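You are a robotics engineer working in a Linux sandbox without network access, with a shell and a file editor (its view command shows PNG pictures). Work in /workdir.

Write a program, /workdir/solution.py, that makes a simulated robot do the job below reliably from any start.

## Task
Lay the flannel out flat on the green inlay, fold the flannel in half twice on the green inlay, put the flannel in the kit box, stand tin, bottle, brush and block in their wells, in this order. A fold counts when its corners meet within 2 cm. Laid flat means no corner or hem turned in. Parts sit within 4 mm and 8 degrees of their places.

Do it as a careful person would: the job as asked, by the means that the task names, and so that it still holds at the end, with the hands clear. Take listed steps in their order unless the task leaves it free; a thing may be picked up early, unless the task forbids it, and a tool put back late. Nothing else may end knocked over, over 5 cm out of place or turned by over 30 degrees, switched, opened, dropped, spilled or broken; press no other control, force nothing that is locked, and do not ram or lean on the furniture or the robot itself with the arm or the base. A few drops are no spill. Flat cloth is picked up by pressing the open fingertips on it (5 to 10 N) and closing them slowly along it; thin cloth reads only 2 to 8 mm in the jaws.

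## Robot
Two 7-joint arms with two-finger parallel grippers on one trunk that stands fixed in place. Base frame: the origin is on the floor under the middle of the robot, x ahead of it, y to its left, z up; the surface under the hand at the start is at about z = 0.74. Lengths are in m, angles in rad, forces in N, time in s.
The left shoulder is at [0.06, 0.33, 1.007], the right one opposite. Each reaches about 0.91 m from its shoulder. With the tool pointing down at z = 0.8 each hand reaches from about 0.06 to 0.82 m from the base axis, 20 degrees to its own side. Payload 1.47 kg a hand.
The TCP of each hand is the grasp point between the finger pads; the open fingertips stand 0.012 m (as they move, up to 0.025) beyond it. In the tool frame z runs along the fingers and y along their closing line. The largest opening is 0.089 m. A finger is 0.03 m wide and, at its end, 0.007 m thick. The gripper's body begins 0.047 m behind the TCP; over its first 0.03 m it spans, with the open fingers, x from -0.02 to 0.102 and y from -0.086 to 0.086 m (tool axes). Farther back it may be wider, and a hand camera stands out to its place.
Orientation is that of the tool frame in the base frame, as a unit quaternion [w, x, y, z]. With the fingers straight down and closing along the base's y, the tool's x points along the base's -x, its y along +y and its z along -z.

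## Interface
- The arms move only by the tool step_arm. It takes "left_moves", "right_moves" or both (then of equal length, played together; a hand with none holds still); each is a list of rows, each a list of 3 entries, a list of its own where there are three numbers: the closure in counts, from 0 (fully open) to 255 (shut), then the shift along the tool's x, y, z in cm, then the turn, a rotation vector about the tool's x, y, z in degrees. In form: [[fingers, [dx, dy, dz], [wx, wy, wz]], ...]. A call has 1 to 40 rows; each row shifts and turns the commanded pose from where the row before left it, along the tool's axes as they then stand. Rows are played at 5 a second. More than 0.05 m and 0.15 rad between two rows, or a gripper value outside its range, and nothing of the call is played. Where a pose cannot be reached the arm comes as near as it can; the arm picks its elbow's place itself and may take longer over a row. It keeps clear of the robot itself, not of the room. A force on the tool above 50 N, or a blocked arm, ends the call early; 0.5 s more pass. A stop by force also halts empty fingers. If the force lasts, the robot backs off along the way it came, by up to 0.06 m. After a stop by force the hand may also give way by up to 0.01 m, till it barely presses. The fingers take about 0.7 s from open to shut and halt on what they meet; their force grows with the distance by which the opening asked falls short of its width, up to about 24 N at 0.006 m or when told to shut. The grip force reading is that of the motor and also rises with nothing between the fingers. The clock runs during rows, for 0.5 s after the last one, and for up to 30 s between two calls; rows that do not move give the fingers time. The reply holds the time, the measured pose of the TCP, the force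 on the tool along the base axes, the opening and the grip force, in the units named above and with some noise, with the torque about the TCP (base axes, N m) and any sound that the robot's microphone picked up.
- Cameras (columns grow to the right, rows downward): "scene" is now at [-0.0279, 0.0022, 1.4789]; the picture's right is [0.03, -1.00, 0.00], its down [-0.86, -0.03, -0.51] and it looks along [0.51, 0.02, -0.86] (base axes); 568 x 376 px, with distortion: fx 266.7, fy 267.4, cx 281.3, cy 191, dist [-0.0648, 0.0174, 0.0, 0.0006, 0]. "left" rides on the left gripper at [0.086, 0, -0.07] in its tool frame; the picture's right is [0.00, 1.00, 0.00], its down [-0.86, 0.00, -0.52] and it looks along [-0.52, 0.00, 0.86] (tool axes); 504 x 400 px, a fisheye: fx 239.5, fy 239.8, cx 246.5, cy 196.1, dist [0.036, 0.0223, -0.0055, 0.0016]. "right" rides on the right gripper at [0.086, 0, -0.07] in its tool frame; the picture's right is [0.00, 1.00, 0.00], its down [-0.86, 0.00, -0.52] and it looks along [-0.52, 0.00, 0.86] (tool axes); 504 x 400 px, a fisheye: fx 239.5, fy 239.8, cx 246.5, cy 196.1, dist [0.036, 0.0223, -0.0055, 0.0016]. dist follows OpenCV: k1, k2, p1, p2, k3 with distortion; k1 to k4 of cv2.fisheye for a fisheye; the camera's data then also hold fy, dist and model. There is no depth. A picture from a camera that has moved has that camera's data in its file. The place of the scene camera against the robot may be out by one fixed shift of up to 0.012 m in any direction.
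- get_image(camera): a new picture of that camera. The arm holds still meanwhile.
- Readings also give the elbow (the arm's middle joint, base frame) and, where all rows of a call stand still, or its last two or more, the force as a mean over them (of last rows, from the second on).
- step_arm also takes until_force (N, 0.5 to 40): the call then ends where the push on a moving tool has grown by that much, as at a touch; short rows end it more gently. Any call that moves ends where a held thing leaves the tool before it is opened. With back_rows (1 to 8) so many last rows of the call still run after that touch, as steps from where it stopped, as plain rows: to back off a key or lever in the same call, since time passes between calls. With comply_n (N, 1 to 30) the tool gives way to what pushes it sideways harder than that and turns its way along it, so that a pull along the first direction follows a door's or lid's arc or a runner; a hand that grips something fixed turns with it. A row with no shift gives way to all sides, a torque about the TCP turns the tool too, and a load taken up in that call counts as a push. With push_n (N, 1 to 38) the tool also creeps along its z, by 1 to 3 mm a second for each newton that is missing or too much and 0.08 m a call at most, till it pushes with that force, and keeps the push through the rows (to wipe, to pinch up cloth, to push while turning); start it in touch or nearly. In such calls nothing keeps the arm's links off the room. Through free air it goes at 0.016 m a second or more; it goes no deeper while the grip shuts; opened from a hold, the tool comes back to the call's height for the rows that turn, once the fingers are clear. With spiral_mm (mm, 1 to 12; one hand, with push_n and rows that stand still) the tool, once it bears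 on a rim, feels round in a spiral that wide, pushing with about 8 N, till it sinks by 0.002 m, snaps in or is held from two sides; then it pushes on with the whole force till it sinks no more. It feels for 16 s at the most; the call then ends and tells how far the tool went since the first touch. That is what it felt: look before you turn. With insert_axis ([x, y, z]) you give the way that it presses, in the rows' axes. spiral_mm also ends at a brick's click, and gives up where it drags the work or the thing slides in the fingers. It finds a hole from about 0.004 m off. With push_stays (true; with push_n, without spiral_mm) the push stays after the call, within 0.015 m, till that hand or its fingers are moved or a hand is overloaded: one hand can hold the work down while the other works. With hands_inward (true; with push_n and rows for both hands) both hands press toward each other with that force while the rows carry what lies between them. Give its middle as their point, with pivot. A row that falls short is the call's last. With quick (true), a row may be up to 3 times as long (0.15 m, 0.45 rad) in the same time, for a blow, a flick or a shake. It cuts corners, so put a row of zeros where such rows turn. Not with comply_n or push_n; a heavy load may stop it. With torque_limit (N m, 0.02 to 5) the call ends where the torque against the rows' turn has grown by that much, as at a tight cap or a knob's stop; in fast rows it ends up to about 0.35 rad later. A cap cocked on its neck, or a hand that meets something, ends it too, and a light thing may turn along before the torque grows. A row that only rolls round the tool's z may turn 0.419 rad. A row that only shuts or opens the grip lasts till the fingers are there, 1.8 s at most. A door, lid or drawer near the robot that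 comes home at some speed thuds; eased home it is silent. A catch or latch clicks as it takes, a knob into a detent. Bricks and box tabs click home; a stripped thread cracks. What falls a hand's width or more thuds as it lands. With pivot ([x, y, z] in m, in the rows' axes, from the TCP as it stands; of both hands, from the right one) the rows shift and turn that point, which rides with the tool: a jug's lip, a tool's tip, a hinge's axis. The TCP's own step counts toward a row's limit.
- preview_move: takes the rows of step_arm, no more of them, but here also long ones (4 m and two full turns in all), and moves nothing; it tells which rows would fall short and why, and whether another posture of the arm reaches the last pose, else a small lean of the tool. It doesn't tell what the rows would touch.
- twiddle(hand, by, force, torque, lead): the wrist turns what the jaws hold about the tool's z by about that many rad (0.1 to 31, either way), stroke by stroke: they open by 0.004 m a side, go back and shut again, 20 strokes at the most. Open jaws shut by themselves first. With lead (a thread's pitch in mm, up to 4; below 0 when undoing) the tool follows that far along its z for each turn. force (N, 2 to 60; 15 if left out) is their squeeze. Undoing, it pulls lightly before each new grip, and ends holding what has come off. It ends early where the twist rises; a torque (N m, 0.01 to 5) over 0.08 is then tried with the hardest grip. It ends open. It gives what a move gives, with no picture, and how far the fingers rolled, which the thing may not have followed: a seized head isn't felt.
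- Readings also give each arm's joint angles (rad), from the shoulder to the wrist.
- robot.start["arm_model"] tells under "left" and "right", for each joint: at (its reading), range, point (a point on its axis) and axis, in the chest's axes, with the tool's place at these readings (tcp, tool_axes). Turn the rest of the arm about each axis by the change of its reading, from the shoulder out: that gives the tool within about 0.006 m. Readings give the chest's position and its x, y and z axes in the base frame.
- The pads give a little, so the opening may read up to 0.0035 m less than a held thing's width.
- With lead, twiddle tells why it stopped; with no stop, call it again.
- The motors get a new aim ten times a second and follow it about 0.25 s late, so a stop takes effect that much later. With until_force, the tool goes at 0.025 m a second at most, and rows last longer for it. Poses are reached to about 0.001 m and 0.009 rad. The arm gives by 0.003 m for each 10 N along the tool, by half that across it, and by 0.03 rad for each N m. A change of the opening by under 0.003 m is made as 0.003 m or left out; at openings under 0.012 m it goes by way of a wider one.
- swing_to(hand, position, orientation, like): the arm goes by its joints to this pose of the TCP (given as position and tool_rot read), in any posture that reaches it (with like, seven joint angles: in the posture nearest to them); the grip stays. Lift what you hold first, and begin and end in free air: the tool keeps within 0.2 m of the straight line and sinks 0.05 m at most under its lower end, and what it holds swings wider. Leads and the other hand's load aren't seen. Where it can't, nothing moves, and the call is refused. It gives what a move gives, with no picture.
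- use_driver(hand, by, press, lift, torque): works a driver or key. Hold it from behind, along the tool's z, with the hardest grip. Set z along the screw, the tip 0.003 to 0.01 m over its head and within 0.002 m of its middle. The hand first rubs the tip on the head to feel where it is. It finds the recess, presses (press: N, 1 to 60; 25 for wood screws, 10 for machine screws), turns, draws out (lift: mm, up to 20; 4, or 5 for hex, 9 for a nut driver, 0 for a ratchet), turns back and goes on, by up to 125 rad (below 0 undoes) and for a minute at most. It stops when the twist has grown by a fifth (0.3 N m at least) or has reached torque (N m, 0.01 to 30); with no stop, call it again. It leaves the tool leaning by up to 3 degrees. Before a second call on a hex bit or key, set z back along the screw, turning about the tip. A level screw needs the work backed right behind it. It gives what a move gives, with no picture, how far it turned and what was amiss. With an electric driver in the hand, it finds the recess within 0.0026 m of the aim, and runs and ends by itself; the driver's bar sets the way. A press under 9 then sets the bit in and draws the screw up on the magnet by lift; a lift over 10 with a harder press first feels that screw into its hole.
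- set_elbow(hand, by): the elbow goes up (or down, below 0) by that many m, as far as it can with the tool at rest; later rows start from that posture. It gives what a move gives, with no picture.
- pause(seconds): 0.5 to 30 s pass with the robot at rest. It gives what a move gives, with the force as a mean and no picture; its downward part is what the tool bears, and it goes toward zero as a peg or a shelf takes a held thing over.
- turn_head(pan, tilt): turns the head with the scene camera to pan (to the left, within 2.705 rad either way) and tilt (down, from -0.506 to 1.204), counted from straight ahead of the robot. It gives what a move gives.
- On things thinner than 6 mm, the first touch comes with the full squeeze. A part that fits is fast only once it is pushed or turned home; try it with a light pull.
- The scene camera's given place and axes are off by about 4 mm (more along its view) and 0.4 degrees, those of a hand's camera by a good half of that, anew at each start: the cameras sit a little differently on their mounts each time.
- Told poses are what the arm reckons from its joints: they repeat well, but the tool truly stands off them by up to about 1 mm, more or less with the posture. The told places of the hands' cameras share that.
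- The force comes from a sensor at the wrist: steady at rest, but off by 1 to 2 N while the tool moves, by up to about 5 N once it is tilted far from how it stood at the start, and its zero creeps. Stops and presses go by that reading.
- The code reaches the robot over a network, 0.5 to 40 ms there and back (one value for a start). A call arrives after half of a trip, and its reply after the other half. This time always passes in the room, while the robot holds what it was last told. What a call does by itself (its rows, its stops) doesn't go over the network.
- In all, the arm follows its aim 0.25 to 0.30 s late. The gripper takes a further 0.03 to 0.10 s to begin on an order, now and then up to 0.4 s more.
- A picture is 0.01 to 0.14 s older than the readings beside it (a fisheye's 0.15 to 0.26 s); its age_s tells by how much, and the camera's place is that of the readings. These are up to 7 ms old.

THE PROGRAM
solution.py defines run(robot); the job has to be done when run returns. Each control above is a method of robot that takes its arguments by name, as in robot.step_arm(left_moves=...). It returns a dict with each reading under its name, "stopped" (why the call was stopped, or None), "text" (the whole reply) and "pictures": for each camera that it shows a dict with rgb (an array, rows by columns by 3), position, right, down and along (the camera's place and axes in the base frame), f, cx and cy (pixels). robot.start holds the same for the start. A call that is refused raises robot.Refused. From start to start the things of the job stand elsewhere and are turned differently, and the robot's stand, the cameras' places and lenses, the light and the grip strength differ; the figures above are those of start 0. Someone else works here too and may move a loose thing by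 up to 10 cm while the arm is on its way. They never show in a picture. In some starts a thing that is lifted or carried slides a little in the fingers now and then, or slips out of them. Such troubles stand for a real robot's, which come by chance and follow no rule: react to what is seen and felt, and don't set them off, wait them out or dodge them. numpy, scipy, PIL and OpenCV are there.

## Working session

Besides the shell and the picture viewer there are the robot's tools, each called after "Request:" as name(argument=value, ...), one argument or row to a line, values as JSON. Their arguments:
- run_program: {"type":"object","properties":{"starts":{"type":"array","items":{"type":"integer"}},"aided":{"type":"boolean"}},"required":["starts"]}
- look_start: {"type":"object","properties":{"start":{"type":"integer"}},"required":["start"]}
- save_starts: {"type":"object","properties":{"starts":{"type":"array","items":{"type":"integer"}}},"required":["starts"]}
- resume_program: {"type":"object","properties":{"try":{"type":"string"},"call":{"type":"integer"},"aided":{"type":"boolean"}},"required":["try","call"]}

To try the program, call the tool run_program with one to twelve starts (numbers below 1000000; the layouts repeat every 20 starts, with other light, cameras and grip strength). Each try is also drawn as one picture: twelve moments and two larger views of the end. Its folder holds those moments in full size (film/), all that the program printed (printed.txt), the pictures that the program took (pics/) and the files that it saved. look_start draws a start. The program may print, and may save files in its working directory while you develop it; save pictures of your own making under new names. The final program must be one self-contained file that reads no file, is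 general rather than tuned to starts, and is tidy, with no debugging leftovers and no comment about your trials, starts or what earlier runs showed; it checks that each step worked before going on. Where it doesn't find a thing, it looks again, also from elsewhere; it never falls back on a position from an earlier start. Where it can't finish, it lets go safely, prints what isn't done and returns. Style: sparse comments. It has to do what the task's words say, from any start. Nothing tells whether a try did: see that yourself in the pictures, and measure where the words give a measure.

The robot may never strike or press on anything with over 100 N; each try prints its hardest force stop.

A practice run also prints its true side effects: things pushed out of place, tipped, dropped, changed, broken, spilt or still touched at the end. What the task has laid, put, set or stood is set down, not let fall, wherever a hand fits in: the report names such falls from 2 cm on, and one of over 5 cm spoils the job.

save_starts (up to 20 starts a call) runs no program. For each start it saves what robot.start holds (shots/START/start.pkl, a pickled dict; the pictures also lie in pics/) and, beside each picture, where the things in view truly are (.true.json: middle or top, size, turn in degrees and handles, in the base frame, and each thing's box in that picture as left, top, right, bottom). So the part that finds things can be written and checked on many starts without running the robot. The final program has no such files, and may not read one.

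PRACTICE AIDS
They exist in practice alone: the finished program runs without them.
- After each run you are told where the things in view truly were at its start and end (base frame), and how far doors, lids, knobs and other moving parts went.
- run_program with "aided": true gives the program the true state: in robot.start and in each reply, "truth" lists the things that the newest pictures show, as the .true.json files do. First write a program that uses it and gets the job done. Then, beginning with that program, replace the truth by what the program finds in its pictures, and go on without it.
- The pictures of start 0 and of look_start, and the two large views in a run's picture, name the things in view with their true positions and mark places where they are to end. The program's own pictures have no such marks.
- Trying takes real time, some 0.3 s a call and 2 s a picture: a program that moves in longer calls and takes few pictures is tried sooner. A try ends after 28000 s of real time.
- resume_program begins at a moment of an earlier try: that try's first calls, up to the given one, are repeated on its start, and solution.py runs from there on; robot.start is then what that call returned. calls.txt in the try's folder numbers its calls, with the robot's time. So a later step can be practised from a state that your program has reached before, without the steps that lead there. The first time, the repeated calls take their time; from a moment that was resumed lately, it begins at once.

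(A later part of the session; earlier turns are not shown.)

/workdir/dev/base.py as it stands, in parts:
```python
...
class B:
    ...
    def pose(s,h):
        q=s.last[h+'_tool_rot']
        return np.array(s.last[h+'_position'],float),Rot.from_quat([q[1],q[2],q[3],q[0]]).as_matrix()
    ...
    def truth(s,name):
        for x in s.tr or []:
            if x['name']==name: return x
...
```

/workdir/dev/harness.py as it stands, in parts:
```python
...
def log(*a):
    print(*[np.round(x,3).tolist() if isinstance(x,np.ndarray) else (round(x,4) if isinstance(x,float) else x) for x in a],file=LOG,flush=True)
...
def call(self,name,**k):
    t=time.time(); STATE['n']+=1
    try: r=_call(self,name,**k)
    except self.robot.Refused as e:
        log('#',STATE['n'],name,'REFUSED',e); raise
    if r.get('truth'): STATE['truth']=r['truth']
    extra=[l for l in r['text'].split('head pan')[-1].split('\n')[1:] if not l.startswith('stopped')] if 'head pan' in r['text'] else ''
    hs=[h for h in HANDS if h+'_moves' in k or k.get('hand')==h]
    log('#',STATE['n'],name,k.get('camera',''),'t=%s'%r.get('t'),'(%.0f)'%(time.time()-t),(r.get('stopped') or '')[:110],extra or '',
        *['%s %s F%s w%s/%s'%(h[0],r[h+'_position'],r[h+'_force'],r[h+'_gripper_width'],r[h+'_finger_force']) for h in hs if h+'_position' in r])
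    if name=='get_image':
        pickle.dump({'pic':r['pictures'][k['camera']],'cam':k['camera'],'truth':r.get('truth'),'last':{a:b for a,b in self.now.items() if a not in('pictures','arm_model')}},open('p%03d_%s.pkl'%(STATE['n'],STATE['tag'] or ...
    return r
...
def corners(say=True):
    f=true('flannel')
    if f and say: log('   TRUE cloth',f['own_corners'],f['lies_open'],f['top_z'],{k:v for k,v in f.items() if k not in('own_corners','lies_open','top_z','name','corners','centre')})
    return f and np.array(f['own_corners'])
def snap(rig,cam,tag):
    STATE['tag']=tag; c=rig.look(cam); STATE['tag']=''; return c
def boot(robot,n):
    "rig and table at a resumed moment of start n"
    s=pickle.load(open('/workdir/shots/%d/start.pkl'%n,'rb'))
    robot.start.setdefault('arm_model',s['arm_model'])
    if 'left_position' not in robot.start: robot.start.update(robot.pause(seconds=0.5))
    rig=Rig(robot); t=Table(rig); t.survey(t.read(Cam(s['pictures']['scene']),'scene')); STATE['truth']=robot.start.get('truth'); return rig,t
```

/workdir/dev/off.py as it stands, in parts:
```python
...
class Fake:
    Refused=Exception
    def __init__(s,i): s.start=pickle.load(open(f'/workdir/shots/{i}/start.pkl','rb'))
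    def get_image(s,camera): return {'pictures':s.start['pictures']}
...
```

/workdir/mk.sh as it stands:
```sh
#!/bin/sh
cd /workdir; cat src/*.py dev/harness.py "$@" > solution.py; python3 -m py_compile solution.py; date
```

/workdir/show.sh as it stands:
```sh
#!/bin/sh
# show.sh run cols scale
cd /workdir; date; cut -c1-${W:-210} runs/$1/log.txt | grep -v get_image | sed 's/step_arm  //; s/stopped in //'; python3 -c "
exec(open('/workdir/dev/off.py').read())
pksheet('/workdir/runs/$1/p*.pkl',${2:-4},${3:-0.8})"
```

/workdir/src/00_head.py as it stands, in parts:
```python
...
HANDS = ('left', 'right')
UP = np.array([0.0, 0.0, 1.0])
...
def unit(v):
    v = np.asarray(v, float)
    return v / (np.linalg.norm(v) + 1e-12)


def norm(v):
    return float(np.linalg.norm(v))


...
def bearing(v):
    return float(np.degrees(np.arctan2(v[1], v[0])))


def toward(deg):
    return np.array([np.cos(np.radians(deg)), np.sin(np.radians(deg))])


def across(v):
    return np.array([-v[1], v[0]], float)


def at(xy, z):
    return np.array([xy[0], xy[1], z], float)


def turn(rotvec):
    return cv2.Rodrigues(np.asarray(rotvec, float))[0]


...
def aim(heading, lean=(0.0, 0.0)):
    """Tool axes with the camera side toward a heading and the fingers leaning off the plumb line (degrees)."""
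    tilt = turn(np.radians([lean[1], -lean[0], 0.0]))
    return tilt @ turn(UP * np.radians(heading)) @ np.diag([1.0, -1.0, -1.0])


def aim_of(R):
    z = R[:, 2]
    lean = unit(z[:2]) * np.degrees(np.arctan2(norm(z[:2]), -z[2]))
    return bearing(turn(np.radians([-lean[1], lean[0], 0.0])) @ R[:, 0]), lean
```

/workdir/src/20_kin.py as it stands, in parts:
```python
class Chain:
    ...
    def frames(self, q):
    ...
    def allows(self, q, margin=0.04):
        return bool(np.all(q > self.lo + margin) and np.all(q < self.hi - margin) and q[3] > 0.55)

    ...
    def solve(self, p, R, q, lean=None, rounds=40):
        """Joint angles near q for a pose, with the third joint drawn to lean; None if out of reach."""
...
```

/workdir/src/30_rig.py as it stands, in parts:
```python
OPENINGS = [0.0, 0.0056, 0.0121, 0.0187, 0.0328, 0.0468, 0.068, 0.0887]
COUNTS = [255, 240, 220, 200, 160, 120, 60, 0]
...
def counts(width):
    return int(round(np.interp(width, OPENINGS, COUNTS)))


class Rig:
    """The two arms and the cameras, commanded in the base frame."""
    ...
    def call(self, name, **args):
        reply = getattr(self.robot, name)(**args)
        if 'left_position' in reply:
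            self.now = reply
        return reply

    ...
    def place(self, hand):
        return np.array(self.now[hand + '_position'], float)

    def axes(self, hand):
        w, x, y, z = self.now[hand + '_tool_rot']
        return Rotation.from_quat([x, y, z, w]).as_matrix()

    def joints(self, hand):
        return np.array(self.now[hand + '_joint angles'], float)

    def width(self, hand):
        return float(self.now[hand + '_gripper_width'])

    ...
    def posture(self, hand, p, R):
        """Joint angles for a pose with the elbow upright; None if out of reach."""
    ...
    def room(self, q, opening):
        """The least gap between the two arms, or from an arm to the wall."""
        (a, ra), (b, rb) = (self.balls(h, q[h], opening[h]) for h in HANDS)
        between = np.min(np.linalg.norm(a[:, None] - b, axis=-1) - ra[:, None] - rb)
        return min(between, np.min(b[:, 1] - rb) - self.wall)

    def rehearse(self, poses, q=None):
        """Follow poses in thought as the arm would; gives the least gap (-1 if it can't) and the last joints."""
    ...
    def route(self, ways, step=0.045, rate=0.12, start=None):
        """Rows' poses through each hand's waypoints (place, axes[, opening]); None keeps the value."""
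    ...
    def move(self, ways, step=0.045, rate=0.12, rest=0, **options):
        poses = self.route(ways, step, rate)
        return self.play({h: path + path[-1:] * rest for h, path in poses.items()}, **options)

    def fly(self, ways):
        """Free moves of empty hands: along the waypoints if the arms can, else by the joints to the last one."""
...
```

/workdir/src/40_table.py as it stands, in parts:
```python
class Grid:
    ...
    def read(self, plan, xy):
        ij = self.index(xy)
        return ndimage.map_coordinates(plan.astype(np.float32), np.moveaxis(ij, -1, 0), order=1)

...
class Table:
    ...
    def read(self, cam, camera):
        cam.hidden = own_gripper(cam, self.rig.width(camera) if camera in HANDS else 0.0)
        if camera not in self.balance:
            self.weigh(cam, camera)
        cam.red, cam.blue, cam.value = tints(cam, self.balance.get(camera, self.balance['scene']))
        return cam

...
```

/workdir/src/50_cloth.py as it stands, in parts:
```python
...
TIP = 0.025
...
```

View /tmp/a.png

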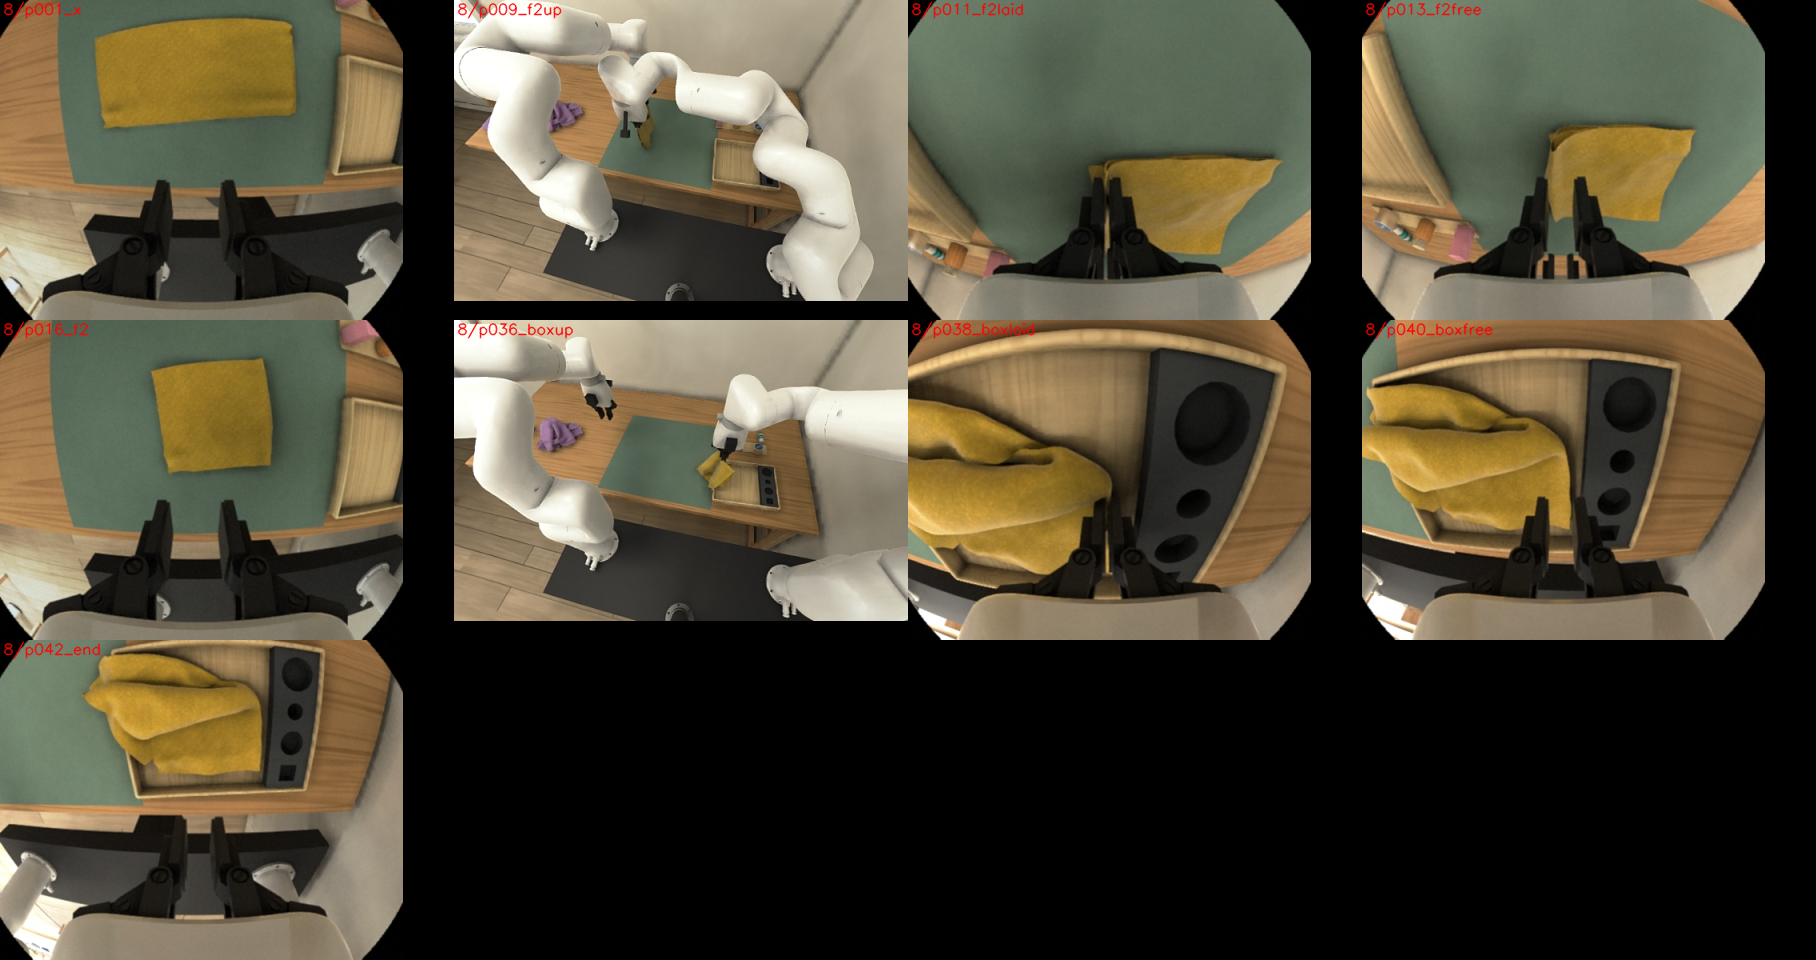

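```bash
cd /workdir; W=200 ./show.sh 015_start8 4 0.8 | head -34; ls start0 start0/pics runs/015_start8
```

```text
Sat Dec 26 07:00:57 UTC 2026
   TRUE cloth [[0.416, 0.04, 0.741], [0.39, 0.353, 0.744], [0.389, 0.36, 0.748], [0.412, 0.05, 0.744]] 0.5 0.753 {}
gap 0.0767
# 2 t=134.5 (5)   l [0.5305, 0.4535, 0.9403] F[-0.1, -0.1, -0.3] w0.0304/0.0 r [0.4165, 0.2026, 0.8385] F[0.0, 0.1, 0.1] w0.0404/0.0
gap 0.0171
# 3 t=136.2 (2)   l [0.5376, 0.211, 0.838] F[0.1, 0.2, -0.2] w0.0404/0.0
# 4 t=137.4 (3)   l [0.5369, 0.211, 0.7704] F[0.1, 0.3, -0.2] w0.0404/0.0 r [0.416, 0.2023, 0.7705] F[0.0, 0.0, 0.4] w0.0404/0.1
# 5 t=144.8 (42)   l [0.5385, 0.2113, 0.7686] F[-0.8, 2.1, 10.5] w0.0036/4.7 r [0.4202, 0.2043, 0.769] F[0.2, -2.0, 10.9] w0.008/26.0
# 6 t=146.1 (13)   l [0.5356, 0.2111, 0.7885] F[0.1, 0.3, -0.2] w0.0036/4.5 r [0.4178, 0.2022, 0.7859] F[-0.1, 0.4, -0.1] w0.0076/25.0
   SHORT {'right': 0.009, 'left': 0.006} ["left joints allow a turn about the tool's z of: [4.014, -3.316]", "right joints allow a turn about the tool's z of: [5.76, -1.396]"] [0.749, 0.747, 0.342, 1.
PINCH {'right': 0.0076, 'left': 0.0036}
   TRUE cloth [[0.421, 0.058, 0.741], [0.393, 0.339, 0.742], [0.395, 0.342, 0.748], [0.419, 0.072, 0.744]] 0.44 0.78 {}
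# 7 t=147.4 (11)   l [0.5376, 0.2117, 0.8469] F[0.1, 0.7, -0.3] w0.0036/4.1 r [0.4164, 0.2013, 0.8476] F[-0.2, 0.0, -0.2] w0.0028/11.1
# 8 t=149.2 (17)   l [0.5309, 0.2811, 0.9327] F[0.0, 0.2, -0.3] w0.0036/4.2 r [0.4109, 0.2715, 0.9322] F[-0.2, -0.1, 0.1] w0.0028/10.9
   TRUE cloth [[0.405, 0.268, 0.752], [0.407, 0.269, 0.754], [0.398, 0.278, 0.764], [0.401, 0.243, 0.773]] 0.06 0.921 {}
# 10 t=152.2 (30)   l [0.545, 0.1163, 0.7752] F[-0.7, 0.4, 1.4] w0.004/5.6 r [0.4242, 0.1076, 0.7752] F[-0.1, 0.6, 1.4] w0.0028/10.8
   TRUE cloth [[0.396, 0.246, 0.742], [0.397, 0.246, 0.746], [0.392, 0.246, 0.749], [0.402, 0.212, 0.74]] 0.24 0.767 {}
# 12 t=154.0 (10)   l [0.5576, 0.1176, 0.8332] F[-0.2, 0.4, 0.5] w0.016/0.1 r [0.4114, 0.1064, 0.8331] F[-0.1, 0.1, 0.1] w0.0168/0.1
   TRUE cloth [[0.396, 0.247, 0.741], [0.397, 0.248, 0.742], [0.392, 0.246, 0.746], [0.402, 0.212, 0.74]] 0.26 0.772 {}
# 14 t=157.4 (4)   l [0.528, 0.4539, 0.9399] F[0.0, -0.1, 0.0] w0.016/0.1 r [0.4311, -0.0961, 0.9796] F[0.3, 0.0, -0.3] w0.0296/0.1
# 15 t=159.2 (3)   l [0.4098, 0.2037, 0.9401] F[-0.1, -0.3, -0.1] w0.03/0.0
   TRUE cloth [[0.396, 0.247, 0.741], [0.397, 0.248, 0.742], [0.392, 0.246, 0.746], [0.402, 0.212, 0.74]] 0.26 0.772 {}
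# 17 t=161.6 (3)   l [0.5294, 0.4531, 0.9401] F[0.0, -0.2, 0.1] w0.03/0.0
# 18 t=163.2 (2)   r [0.4842, 0.1127, 0.8464] F[-0.1, -0.1, 0.1] w0.0408/0.1
# 19 t=164.5 (3)   r [0.4843, 0.1113, 0.7679] F[0.1, -0.1, 0.2] w0.0408/0.0
# 20 t=172.1 (55)   r [0.4869, 0.1138, 0.7666] F[-0.3, -2.0, 10.8] w0.006/4.8
# 21 t=173.5 (9)   r [0.4844, 0.1119, 0.7841] F[0.2, 0.0, 0.2] w0.0024/28.0
   SHORT {'right': 0.008} ["right joints allow a turn about the tool's z of: [2.793, -4.363]"] [0.634, 0.707, 0.209, 1.593, -0.171, 0.859, 0.826]
PINCH {'right': 0.0024}
   TRUE cloth [[0.398, 0.245, 0.742], [0.402, 0.246, 0.747], [0.399, 0.236, 0.749], [0.398, 0.209, 0.741]] 0.24 0.783 {}
# 22 t=174.4 (5)   r [0.484, 0.1117, 0.7675] F[0.0, -0.3, 0.5] w0.0024/27.7
# 23 t=177.0 (12)   r [0.4845, 0.1133, 0.7648] F[-0.2, -0.3, 5.2] w0.0444/0.9
# 24 t=177.9 (3)   r [0.484, 0.1122, 0.781] F[-0.1, 0.0, -0.1] w0.044/0.0
# 25 t=178.9 (3)   r [0.4844, 0.1118, 0.7691] F[0.1, -0.4, 0.1] w0.0404/0.1
runs/015_start8:
calls.txt
film
film.png
log.txt
p001_x.pkl
p009_f2up.pkl
p011_f2laid.pkl
p013_f2free.pkl
p016_f2.pkl
p036_boxup.pkl
p038_boxlaid.pkl
p040_boxfree.pkl
p042_end.pkl
pics
printed.txt
solution.py

start0:
pics

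start0/pics:
000_left.json
000_left.png
000_right.json
000_right.png
000_scene.json
000_scene.png
```

```bash
cd /workdir; cat > dev/e12.py <<'E'
def run(robot):
    rig,t=boot(robot,8); G=t.mid; T=t.z; W=0.04; sg={'left':1,'right':-1}
    def tcp(xy,z,R): return at(xy,T+z)-TIP*R[:,2]-0.015*R[:,0]*np.clip(-R[2,0]*12,-1,1)
    def pair(mid,z,ang,span,lean=12):
        e=toward(ang)
        return {h:(tcp(mid+sg[h]*e*span/2,z,R),R) for h in HANDS for R in [aim(ang+90-90*sg[h],-sg[h]*e*lean)]}
    def along(L): return {h:[w[h] for w in L] for h in HANDS}
    def go(L,**k):
        log('  gap',rig.rehearse(rig.route(along(L)))[0]); return rig.move(along(L),**k)
    def pinch(pose,need,F=10,W=0.04):
        todo=list(HANDS)
        for n in range(3):
            rig.move({h:[(pose[h][0]+UP*0.035,pose[h][1],W),(pose[h][0],None)] for h in todo},step=0.03)
            rig.call('step_arm',push_n=F,**{h+'_moves':[[counts(w),[0,0,0],[0,0,0]] for w in [W]*2+list(np.linspace(W,0.0135,4)[1:])+[0,0]] for h in todo})
            for h in todo: rig.opening[h]=0.0
            rig.move({h:[(pose[h][0]+UP*0.045,pose[h][1])] for h in todo},rest=3)
            log('PINCH',{h:rig.width(h) for h in todo}); corners(); snap(rig,'right','pinched')
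            todo=[h for h in todo if rig.width(h)<need[h]]
            if not todo or n==2: return
            rig.move({h:[pose[h]] for h in todo},step=0.012)
            rig.call('step_arm',push_n=6,**{h+'_moves':[[counts(w),[0,0,0],[0,0,0]] for w in [0.0]+list(np.linspace(0.014,W+0.004,4))+[W+0.004]] for h in todo})
            for h in todo: rig.opening[h]=W+0.004
    snap(rig,'left','x'); C=corners()[:,:2]
    a,b=(C[1]+C[2])/2,(C[0]+C[3])/2; e=unit(a-b); d=-across(e); m=(a+b)/2
    S=0.14; mid=m+d*(0.004+S/2); ang=bearing(d)
    up=pair(mid,0.07,ang,S)
    for h in ('right','left'):
        ways={h:[(up[h][0]+at(e*0.1*sg[h],0.08),up[h][1],W),up[h]]}
        if h=='right': ways['left']=[(at(G+[0,0.25],T+0.2),aim(0))]*2
        rig.fly(ways)
    pinch(pair(mid,0.003,ang,S),{'right':0.0026,'left':0.0012})
    m0=np.array([G[0]-0.05,G[1]]); v=toward(-90)
    go([pair(mid,0.10,ang,S),pair(mid-v*0.03,0.17,ang,S),pair(m0-v*0.18,0.175,0,S)],step=0.03); corners(); snap(rig,'right','hang')
    go([pair(m0+v*u,z,0,S) for u,z in [(-0.17,0.15),(-0.06,0.115),(0.02,0.07),(0.07,0.03),(0.10,0.006)]],step=0.025); corners(); snap(rig,'right','laid')
    m1=m0+v*0.10
    rig.move({h:[(None,None,0.02),(None,None),(rig.place(h)+UP*0.07,None)] for h in HANDS}); snap(rig,'right','free'); corners()
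    rig.call('pause',seconds=2); snap(rig,'left','free'); corners()
    pinch(pair(m1+v*0.002,0.003,0,S),{'right':0.0026,'left':0.0012},F=6,W=0.03)
    B=np.array([0.423,-0.146]); A=93; v=toward(A-90)
    go([pair(m1-toward(-90)*0.05,0.12,0,S),pair(m1-toward(-90)*0.1,0.19,0,S)],step=0.03); corners(); snap(rig,'right','hang')
    s=m1-toward(-90)*0.1; f=B-v*0.13
    go([pair(s+(f-s)*u,0.21,A*min(1,u*1.5),S) for u in np.linspace(0,1,9)[1:]],step=0.04); corners(); snap(rig,'scene','carried')
    go([pair(B+v*u,z,A,S) for u,z in [(-0.13,0.15),(-0.05,0.12),(0.0,0.075),(0.04,0.035),(0.07,0.012)]],step=0.02); corners(); snap(rig,'right','inbox')
    rig.move({h:[(None,None,0.02),(None,None),(rig.place(h)+UP*0.08,None)] for h in HANDS}); snap(rig,'right','free'); corners()
    rig.fly({'left':[(at(G+[0,0.2],T+0.2),aim(0))]})
    rig.fly({'right':[(at(B+[-0.05,0],T+0.2),aim(0))]}); snap(rig,'right','end'); corners()
E
./mk.sh dev/e12.py
```

```text
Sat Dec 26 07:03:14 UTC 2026
```

Request:
resume_program(
  try="012_start8",
  call=67,
  aided=true,
)

```text
start 8: the program ran to its end; ended at 213 s after 42 calls; force stops 1, the hardest at 58 N; side effects: none; picture: runs/016_start8/film.png
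truly, at the start (base frame, m): flannel middle [0.505, 0.189, 0.755], its own corners [[0.61, 0.185, 0.741], [0.507, 0.177, 0.741], [0.357, 0.114, 0.741], [0.549, 0.271, 0.741]], 30% lying open; green inlay top [0.52, 0.2, 0.74], turned -90.0 degrees; kit box top [0.423, -0.146, 0.746], turned -177.0 degrees; kit box middle [0.425, -0.179, 0.755], turned -177.0 degrees; polish tin middle [0.626, -0.235, 0.763], turned 130.0 degrees; cleaner bottle middle [0.721, -0.258, 0.751], turned -88.0 degrees; round brush middle [0.633, -0.134, 0.773], turned -20.0 degrees; buffing block middle [0.63, -0.048, 0.776], turned 11.0 degrees; small goods board middle [0.644, -0.16, 0.743], turned -88.0 degrees
truly, at the end (base frame, m): flannel middle [0.473, 0.297, 0.761], its own corners [[0.393, 0.279, 0.741], [0.4, 0.298, 0.743], [0.382, 0.315, 0.741], [0.412, 0.25, 0.74]], 18% lying open; green inlay top [0.52, 0.2, 0.74], turned -90.0 degrees; kit box top [0.427, -0.145, 0.746], turned -177.0 degrees; kit box middle [0.429, -0.178, 0.755], turned -177.0 degrees; polish tin middle [0.626, -0.235, 0.763], turned 130.0 degrees; round brush middle [0.633, -0.134, 0.773], turned -20.0 degrees; buffing block middle [0.63, -0.048, 0.776], turned 11.0 degrees; small goods board middle [0.644, -0.16, 0.743], turned -88.0 degrees; purple t-shirt middle [0.513, 0.78, 0.772], its own corners (two of the hem, then the upper outer ends) [[0.434, 0.775, 0.741], [0.506, 0.784, 0.741], [0.562, 0.681, 0.741], [0.458, 0.856, 0.741]], the middle of its top edge [0.597, 0.757, 0.745], 20% lying open
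```

```bash
cd /workdir; W=200 ./show.sh 016_start8 5 0.7 | grep -v SHORT
```

```text
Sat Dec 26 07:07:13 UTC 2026
   TRUE cloth [[0.416, 0.04, 0.741], [0.39, 0.353, 0.744], [0.389, 0.36, 0.748], [0.412, 0.05, 0.744]] 0.5 0.753 {}
# 2 t=135.2 (4)   l [0.5321, 0.4522, 0.9406] F[-0.2, 0.1, -0.2] w0.0304/0.0 r [0.4149, 0.2028, 0.8384] F[-0.2, 0.4, 0.3] w0.0404/0.0
# 3 t=137.5 (2)   l [0.5349, 0.213, 0.8376] F[0.0, 0.4, 0.0] w0.0408/0.0
# 4 t=139.7 (5)   l [0.5356, 0.2107, 0.7707] F[0.0, 0.2, -0.1] w0.0408/0.0 r [0.4155, 0.2022, 0.7709] F[-0.3, 0.0, 0.1] w0.0404/0.2
# 5 t=147.1 (30)   l [0.5373, 0.21, 0.7687] F[-0.2, 0.9, 10.0] w0.0048/6.4 r [0.4196, 0.2044, 0.769] F[-0.4, -0.8, 10.4] w0.0084/27.2
# 6 t=148.7 (11)   l [0.5329, 0.2112, 0.8089] F[-0.1, 0.3, -0.2] w0.0024/28.2 r [0.4135, 0.1993, 0.8075] F[0.7, 0.0, 0.1] w0.0064/22.0
PINCH {'left': 0.0024, 'right': 0.0064}
   TRUE cloth [[0.409, 0.068, 0.741], [0.389, 0.324, 0.741], [0.39, 0.329, 0.748], [0.407, 0.082, 0.744]] 0.41 0.799 {}
  gap -1.0
# 8 t=151.5 (22)   l [0.5377, 0.3133, 0.9403] F[-1.9, -0.9, 0.0] w0.0024/28.0 r [0.4175, 0.3036, 0.9409] F[1.7, 0.5, 0.2] w0.0064/21.7
   TRUE cloth [[0.41, 0.299, 0.765], [0.413, 0.3, 0.766], [0.405, 0.306, 0.774], [0.414, 0.263, 0.788]] 0.07 0.93 {}
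  gap -1.0
# 10 t=152.3 (7)   l [0.5372, 0.3319, 0.9318] F[-6.9, -1.8, 0.9] w0.0028/28.0 r [0.4194, 0.304, 0.9389] F[6.7, 2.7, -0.9] w0.0064/21.9
   TRUE cloth [[0.405, 0.302, 0.764], [0.407, 0.303, 0.766], [0.399, 0.308, 0.772], [0.418, 0.262, 0.787]] 0.07 0.928 {}
# 12 t=154.6 (14)   l [0.5394, 0.3339, 0.9678] F[0.3, 0.6, 0.0] w0.0204/0.0 r [0.4201, 0.3048, 0.9381] F[0.3, -0.1, 0.2] w0.0204/0.0
   TRUE cloth [[0.393, 0.279, 0.741], [0.4, 0.298, 0.743], [0.382, 0.315, 0.741], [0.412, 0.25, 0.74]] 0.18 0.82 {}
# 14 pause  t=157.2 (3)  
   TRUE cloth [[0.393, 0.279, 0.741], [0.4, 0.298, 0.743], [0.382, 0.315, 0.741], [0.412, 0.25, 0.74]] 0.18 0.82 {}
# 16 t=160.3 (4)   l [0.5411, 0.1021, 0.7696] F[-0.1, -0.1, -0.1] w0.03/0.0 r [0.4195, 0.1019, 0.7709] F[-0.2, -0.2, -0.2] w0.0304/0.0
# 17 t=163.3 (3)   l [0.5403, 0.1014, 0.7668] F[0.4, 0.2, 5.8] w0.0/22.8 r [0.4212, 0.1016, 0.7665] F[-1.2, -2.3, 6.7] w0.0/20.8
# 18 t=164.9 (2)   l [0.54, 0.1024, 0.8127] F[0.1, 0.0, -0.1] w0.0/22.8 r [0.4188, 0.102, 0.8133] F[0.0, -0.1, -0.2] w0.0/20.9
PINCH {'left': 0.0, 'right': 0.0}
   TRUE cloth [[0.393, 0.279, 0.741], [0.4, 0.298, 0.743], [0.382, 0.315, 0.741], [0.412, 0.25, 0.74]] 0.18 0.82 {}
# 20 t=166.4 (2)   l [0.5401, 0.102, 0.7704] F[-0.2, 0.2, -0.2] w0.0/22.2 r [0.4192, 0.1022, 0.7699] F[-0.1, -0.1, 0.2] w0.0/20.8
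# 21 t=169.0 (4)   l [0.5398, 0.1014, 0.7671] F[0.1, 0.1, 5.5] w0.0336/0.0 r [0.4212, 0.1036, 0.7667] F[-0.4, 0.6, 4.9] w0.034/0.0
# 22 t=170.4 (2)   l [0.5397, 0.1031, 0.768] F[0.0, 0.1, 0.0] w0.0304/0.0 r [0.4195, 0.1007, 0.7676] F[-0.1, 0.2, 0.3] w0.0304/0.1
# 23 t=173.3 (4)   l [0.5392, 0.1019, 0.7672] F[-1.1, 0.0, 7.0] w0.0/22.5 r [0.4202, 0.1011, 0.7667] F[-0.3, 0.1, 5.7] w0.0/22.3
# 24 t=174.9 (2)   l [0.5399, 0.103, 0.813] F[0.1, 0.1, -0.2] w0.0/22.9 r [0.4194, 0.1014, 0.8122] F[-0.2, 0.2, -0.1] w0.0/22.8
PINCH {'left': 0.0, 'right': 0.0}
   TRUE cloth [[0.393, 0.279, 0.741], [0.4, 0.298, 0.743], [0.382, 0.315, 0.741], [0.412, 0.25, 0.74]] 0.18 0.82 {}
# 26 t=176.3 (2)   l [0.5411, 0.1017, 0.7707] F[-0.1, 0.2, -0.2] w0.0/22.8 r [0.4199, 0.102, 0.7712] F[-0.2, 0.0, 0.2] w0.0/22.6
# 27 t=178.3 (3)   l [0.5403, 0.1006, 0.7669] F[-1.3, -0.3, 6.1] w0.0344/0.0 r [0.4211, 0.1036, 0.767] F[-1.4, -0.5, 5.3] w0.034/0.1
# 28 t=179.7 (2)   l [0.5396, 0.1031, 0.7676] F[-0.1, 0.4, 2.2] w0.0304/0.0 r [0.4188, 0.1004, 0.7676] F[-0.1, 0.5, 1.4] w0.0304/0.1
# 29 t=187.1 (10)   l [0.54, 0.1026, 0.7671] F[0.4, -0.3, 5.6] w0.0/22.3 r [0.4198, 0.1009, 0.7671] F[-0.7, 0.0, 6.2] w0.0004/0.0
# 30 t=188.6 (3)   l [0.5394, 0.1027, 0.8118] F[0.1, 0.3, -0.2] w0.0/22.4 r [0.4193, 0.102, 0.8124] F[0.3, -0.2, -0.2] w0.0008/0.1
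PINCH {'left': 0.0, 'right': 0.0008}
   TRUE cloth [[0.393, 0.279, 0.741], [0.4, 0.298, 0.743], [0.382, 0.315, 0.741], [0.412, 0.25, 0.74]] 0.18 0.82 {}
  gap -0.0121
# 32 t=190.7 (3)   l [0.5409, 0.2046, 0.9576] F[-0.3, 0.0, 0.1] w0.0/22.6 r [0.4201, 0.2043, 0.957] F[0.0, 0.3, -0.1] w0.0008/0.1
   TRUE cloth [[0.393, 0.279, 0.741], [0.4, 0.298, 0.743], [0.382, 0.315, 0.741], [0.412, 0.25, 0.74]] 0.18 0.82 {}
  gap -0.0252
# 34 t=198.8 (9) row 38 (right hand): the force on the tool passed its limit at 58 N (the readings are from after th ['stops so far: 1, the hardest at 58 N'] l [0.4654, 0.1112, 0.
   TRUE cloth [[0.393, 0.279, 0.741], [0.4, 0.298, 0.743], [0.382, 0.315, 0.741], [0.412, 0.25, 0.74]] 0.18 0.82 {}
  gap -0.0247
# 36 t=206.0 (10)  ['stops so far: 1, the hardest at 58 N'] l [0.4888, -0.0857, 0.7811] F[0.8, 0.4, 0.2] w0.0/22.7 r [0.4913, -0.2015, 0.7729] F[0.0, 0.6, 11.2] w0.0/22.0
   TRUE cloth [[0.393, 0.279, 0.741], [0.4, 0.298, 0.743], [0.382, 0.315, 0.741], [0.412, 0.25, 0.74]] 0.18 0.82 {}
# 38 t=208.6 (4)  ['stops so far: 1, the hardest at 58 N'] l [0.4885, -0.0858, 0.8619] F[0.9, 0.3, 0.4] w0.0208/0.1 r [0.4884, -0.2028, 0.8469] F[0.4, -0.1, -0.3] w0.0208/0.0
   TRUE cloth [[0.393, 0.279, 0.741], [0.4, 0.298, 0.743], [0.382, 0.315, 0.741], [0.412, 0.25, 0.74]] 0.18 0.82 {}
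# 40 t=210.9 (3)  ['stops so far: 1, the hardest at 58 N'] l [0.5311, 0.4045, 0.9399] F[0.3, -0.3, 0.2] w0.0208/0.1
# 41 t=212.9 (3)  ['stops so far: 1, the hardest at 58 N'] r [0.3737, -0.1455, 0.9401] F[0.1, -0.1, 0.0] w0.0208/0.1
   TRUE cloth [[0.393, 0.279, 0.741], [0.4, 0.298, 0.743], [0.382, 0.315, 0.741], [0.412, 0.25, 0.74]] 0.18 0.82 {}
```

View /tmp/a.png

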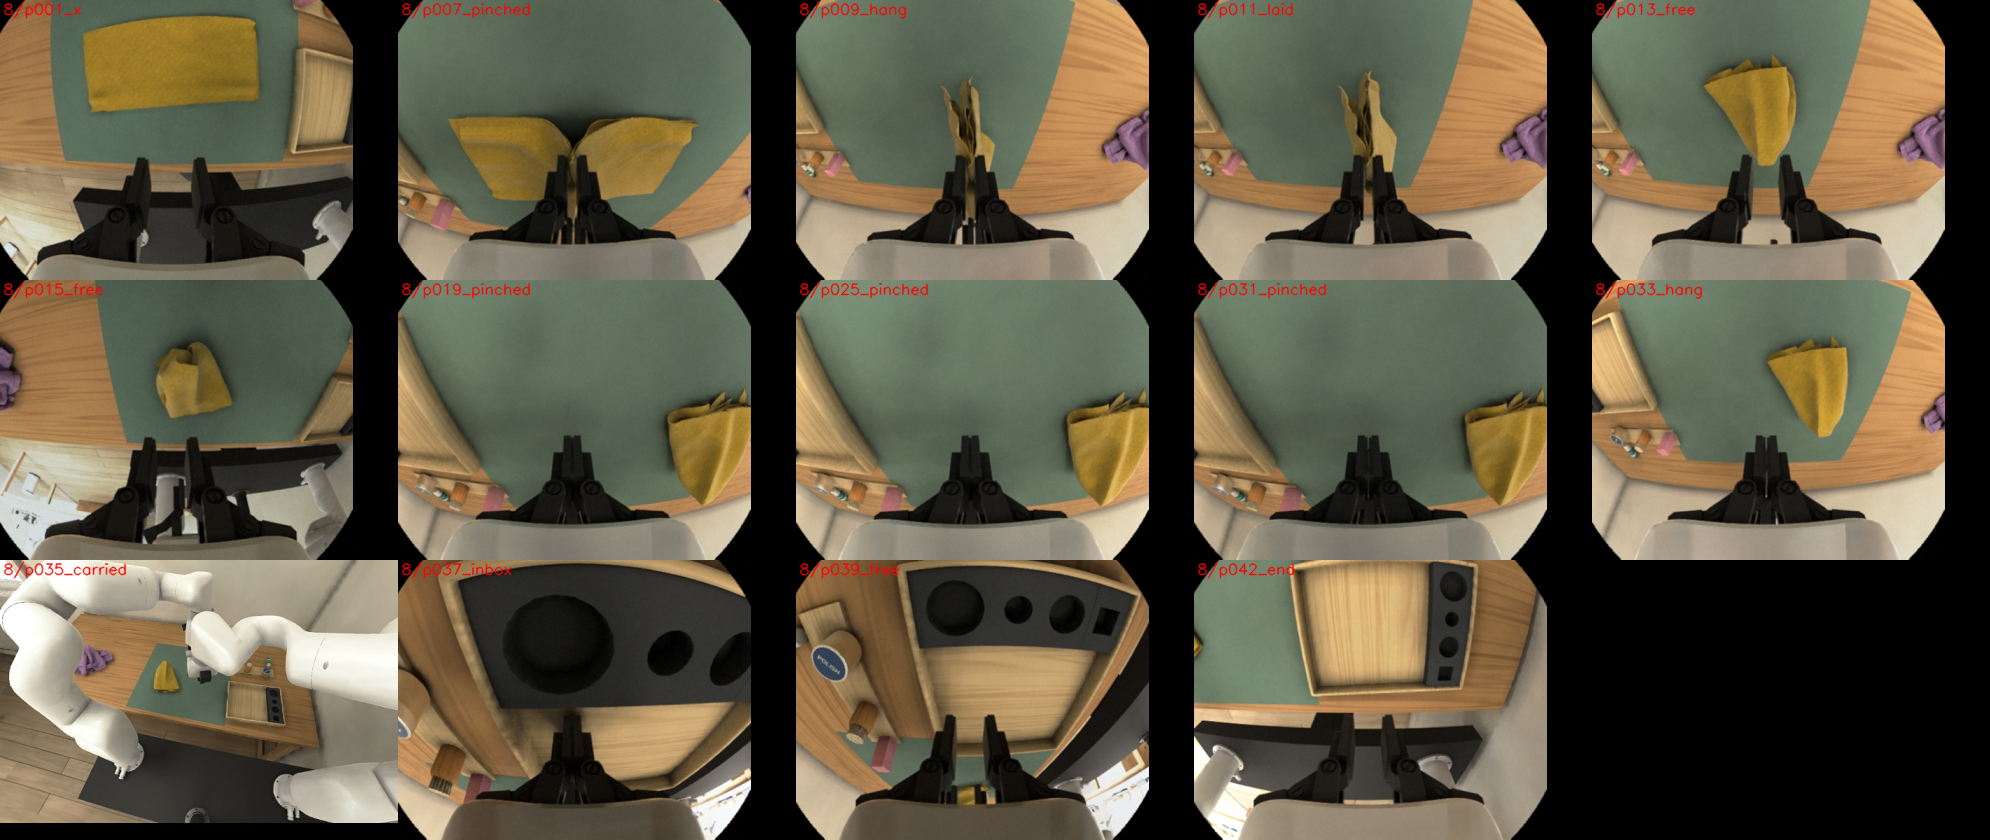

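```bash
cd /workdir; cat > /tmp/k1.py <<'E'
exec(open('/workdir/dev/off.py').read())
rig=Rig(Fake(8)); T=0.74; sg={'left':1,'right':-1}
def tcp(xy,z,R): return at(xy,T+z)-TIP*R[:,2]-0.015*R[:,0]*np.clip(-R[2,0]*12,-1,1)
def pair(mid,z,ang,span,lean=12):
    e=toward(ang)
    return {h:(tcp(mid+sg[h]*e*span/2,z,R),R) for h in HANDS for R in [aim(ang+90-90*sg[h],-sg[h]*e*lean)]}
def gap(P):
    q={h:rig.posture(h,*P[h]) for h in HANDS}
    if any(v is None for v in q.values()): return -1
    return rig.room(q,{h:0.04 for h in HANDS})
for lean in (12,18):
  print('lean',lean)
  for mid in [(0.35,0.1),(0.45,0.0),(0.45,0.1),(0.45,0.2),(0.45,0.28),(0.55,0.0),(0.55,0.1),(0.55,0.2),(0.62,0.1),(0.62,0.2),(0.3,-0.15),(0.45,-0.15),(0.55,-0.2),(0.4,-0.3),(0.5,-0.35)]:
    print(mid,' '.join('%4d/%4d'%tuple(max(-99,1000*gap(pair(np.array(mid),z,a,0.14,lean))) for z in (0.003,0.17)) for a in (0,20,40,60,75,90,105,120)))
print([ (i,truth(i)['green inlay']['top'][:2],truth(i)['kit box top']['top'][:2],round(truth(i)['kit box top']['yaw'])%90) for i in range(20)])
E
python3 /tmp/k1.py
```

```text
lean 12
(0.35, 0.1)   12/   7   32/  28   32/  32   32/ -99   32/  32   32/  32   32/  32   32/  32
(0.45, 0.0)   21/   3   32/  32  -99/ -99   32/  32   32/  32   32/  32   32/  32   32/  32
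(0.45, 0.1)   25/   0   32/  18   32/  32   32/  32   32/  32   32/  32   32/  32   32/  32
(0.45, 0.2)   24/  -7   31/   6   32/  29   32/  32   32/  32   32/  32   32/  32   32/  32
(0.45, 0.28)   20/ -19   32/   3   32/  14  -99/ -99   32/  32   32/  32   32/  32   32/  32
(0.55, 0.0)    5/  -9   29/  22   32/  32   32/  32   32/  32   32/  32   32/  32   32/  32
(0.55, 0.1)   12/ -11   22/   8  -99/ -99   32/  32   32/  32   32/  32   32/  32   32/  32
(0.55, 0.2)   16/ -29   19/   0   32/  25   32/  32   32/  32   32/  32   32/  32   32/  32
(0.62, 0.1)   -8/ -99   11/   0  -99/ -99   32/  32   32/  32   32/  32   32/  32   32/ -99
(0.62, 0.2)  -11/ -56    7/  -8  -99/ -99   32/  32   32/  32   32/  32  -99/ -99  -99/ -99
(0.3, -0.15)   32/  32  -99/  32  -99/ -99  -99/  32   32/  32   32/  32   32/  32  -99/ -99
(0.45, -0.15)   22/  16   32/  32   32/  32   32/  32   32/  32   32/  32   32/  32   32/  32
(0.55, -0.2)  -99/ -99  -99/ -99  -99/ -99   32/  32   32/  32   32/  32   32/  32   32/  32
(0.4, -0.3)  -99/ -99  -99/ -99   32/ -99   32/  32   32/  32   32/  32   32/  32  -99/ -99
(0.5, -0.35)  -99/ -99  -99/ -99  -99/ -99  -99/ -99  -99/ -99   32/ -99   32/ -99  -99/ -99
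lean 18
(0.35, 0.1)   42/  55   60/  60   60/  60   60/ -99   60/  60   60/  60   60/  60   60/  60
(0.45, 0.0)   58/  56   60/  60  -99/ -99   60/  60   60/  60   60/  60   60/  60   60/  60
(0.45, 0.1)   52/  36   60/  60   60/  60   60/  60   60/  60   60/  60   60/  60   60/  60
(0.45, 0.2)   50/  17   60/  58   60/  60   60/  60   60/  60   60/  60   60/  60   60/  60
(0.45, 0.28)   53/   8   60/  35   60/  60  -99/ -99   60/  60   60/  60   60/  60   60/  60
(0.55, 0.0)   45/ -99   60/  60   60/  60   60/  60   60/  60   60/  60   60/  60   60/  60
(0.55, 0.1)   42/   7   60/  60  -99/ -99   60/  60   60/  60   60/  60   60/  60   60/  60
(0.55, 0.2)   39/  -9   60/  41   60/  60   60/  60   60/  60   60/  60   60/  60   60/  60
(0.62, 0.1)  -99/ -99   60/ -99  -99/ -99   60/  60   60/  60   60/  60   60/  60   60/ -99
(0.62, 0.2)   -1/ -99   49/ -99  -99/ -99   60/  60   60/  60   60/  60   60/ -99  -99/ -99
(0.3, -0.15)   56/  60  -99/  60  -99/ -99  -99/  60   60/  60   60/  60   60/  60   60/ -99
(0.45, -0.15)   60/ -99   60/  60   60/  60   60/  60   60/  60   60/  60   60/  60   60/  60
(0.55, -0.2)  -99/ -99  -99/ -99  -99/ -99   60/  60   60/  60   60/  60   60/  60   60/  60
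(0.4, -0.3)  -99/ -99  -99/ -99   60/  60   60/  60   60/  60   60/  60   60/  60  -99/ -99
(0.5, -0.35)  -99/ -99  -99/ -99  -99/ -99  -99/ -99  -99/ -99   60/  60   60/  60  -99/ -99
[(0, [0.47, 0.1], [0.343, -0.265], 71), (1, [0.47, 0.15], [0.419, -0.174], 2), (2, [0.52, 0.05], [0.391, -0.314], 1), (3, [0.47, 0.15], [0.366, -0.334], 65), (4, [0.47, 0.1], [0.363, -0.247], 86), (5, [0.57, 0.05], [0.436, -0.372], 1), (6, [0.62, 0.2], [0.543, -0.209], 5), (7, [0.47, 0.15], [0.402, -0.146], 85), (8, [0.52, 0.2], [0.423, -0.146], 3), (9, [0.52, 0.2], [0.442, -0.126], 13), (10, [0.52, 0.15], [0.39, -0.259], 2), (11, [0.47, 0.15], [0.402, -0.179], 78), (12, [0.47, 0.15], [0.371, -0.123], 77), (13, [0.47, 0.2], [0.413, -0.137], 7), (14, [0.52, 0.2], [0.444, -0.111], 73), (15, [0.52, 0.1], [0.437, -0.35], 80), (16, [0.57, 0.15], [0.467, -0.308], 73), (17, [0.47, 0.15], [0.411, -0.145], 87), (18, [0.47, 0.15], [0.354, -0.216], 9), (19, [0.52, 0.15], [0.414, -0.166], 5)]
```

```bash
cd /workdir; grep TRUE runs/012_start8/log.txt | head -4; python3 - <<'E'
exec(open('/workdir/dev/off.py').read())
rig=Rig(Fake(8)); print(np.degrees(rig.chain['right'].lo),np.degrees(rig.chain['right'].hi))
E
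cat > dev/dry.py <<'E'
exec(open('/workdir/dev/off.py').read())
class Dry:
    "kinematics-only stand-in for the robot"
    class Refused(Exception): pass
    def __init__(s,i,q=None):
        s.start=pickle.load(open(f'/workdir/shots/{i}/start.pkl','rb')); s.rig=Rig(s); s.rig.wall=truth(i)['green inlay']['top'][1]-0.70
        s.q={h:s.rig.joints(h) for h in HANDS}; s.w={h:0.0887 for h in HANDS}; s.t=0; s.worst=1; s.short=0; s.truth=None; s.swings=0
    def reply(s,stopped=None):
        r={'stopped':stopped,'t':round(s.t,1),'text':'','truth':s.truth,'pictures':s.start['pictures']}
        for h in HANDS:
            p,R,_,_=s.rig.chain[h].frames(s.q[h]); x,y,z,w=Rotation.from_matrix(R).as_quat()
            r.update({h+'_position':np.round(p,4).tolist(),h+'_tool_rot':[w,x,y,z],h+'_joint angles':s.q[h].tolist(),h+'_gripper_width':max(s.w[h],0.0036),h+'_force':[0,0,0],h+'_finger_force':0})
        return r
    def step_arm(s,left_moves=None,right_moves=None,quick=False,**k):
        mv={h:m for h,m in zip(HANDS,(left_moves,right_moves)) if m}; pose={h:s.rig.chain[h].frames(s.q[h])[:2] for h in mv}
        assert len({len(m) for m in mv.values()})==1 and len(next(iter(mv.values())))<=40
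        for rows in zip(*mv.values()):
            s.t+=0.2
            for h,(c,d,w) in zip(mv,rows):
                f=3 if quick else 1
                assert norm(d)<=5*f and np.radians(norm(w))<=0.15*f,(d,w)
                p,R=pose[h]; pose[h]=p+R@np.array(d)/100,R@turn(np.radians(w)); s.w[h]=np.interp(-c,[-x for x in COUNTS],OPENINGS)
                q=s.rig.chain[h].solve(*pose[h],s.q[h])
                if q is None or not s.rig.chain[h].allows(q,0): s.short+=1; print('  DRY short',h,np.round(pose[h][0],3),np.round(aim_of(pose[h][1])[0]),None if q is None else np.round(q,2)); return s.reply()
                s.q[h]=q
            g=s.rig.room(s.q,s.w); s.worst=min(s.worst,g)
            if g<0: print('  DRY gap',round(g,3),[np.round(pose[h][0],3) for h in mv])
        s.t+=0.5; return s.reply()
    def swing_to(s,hand,position,orientation,like):
        q0=s.q[hand]; q1=np.array(like); s.swings+=1
        g=min(s.rig.room({**s.q,hand:q0+(q1-q0)*u},s.w) for u in np.linspace(0,1,15))
        if g<0: print('  DRY swing refused',hand,round(g,3)); raise s.Refused('near')
        s.q[hand]=q1; s.t+=3; return s.reply()
    def get_image(s,camera): return s.reply()
    def pause(s,seconds): return s.reply()
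E
```

```text
   TRUE cloth [[0.616, 0.056, 0.741], [0.589, 0.368, 0.741], [0.289, 0.351, 0.749], [0.31, 0.047, 0.743]] 0.96 0.75 {}
   TRUE cloth [[0.399, 0.039, 0.758], [0.38, 0.352, 0.758], [0.365, 0.359, 0.758], [0.376, 0.049, 0.755]] 0.08 0.91 {}
   TRUE cloth [[0.416, 0.04, 0.741], [0.39, 0.353, 0.743], [0.389, 0.36, 0.748], [0.412, 0.049, 0.744]] 0.48 0.774 {}
   TRUE cloth [[0.416, 0.04, 0.741], [0.39, 0.353, 0.744], [0.389, 0.36, 0.748], [0.412, 0.05, 0.744]] 0.5 0.753 {}
[-175.00021824 -115.99988929 -175.00021824   -3.00000702 -175.00021824
  -94.99984018 -175.00021824] [175.00021824 118.00008495 175.00021824 181.00023227 175.00021824
 178.00022526 175.00021824]
```

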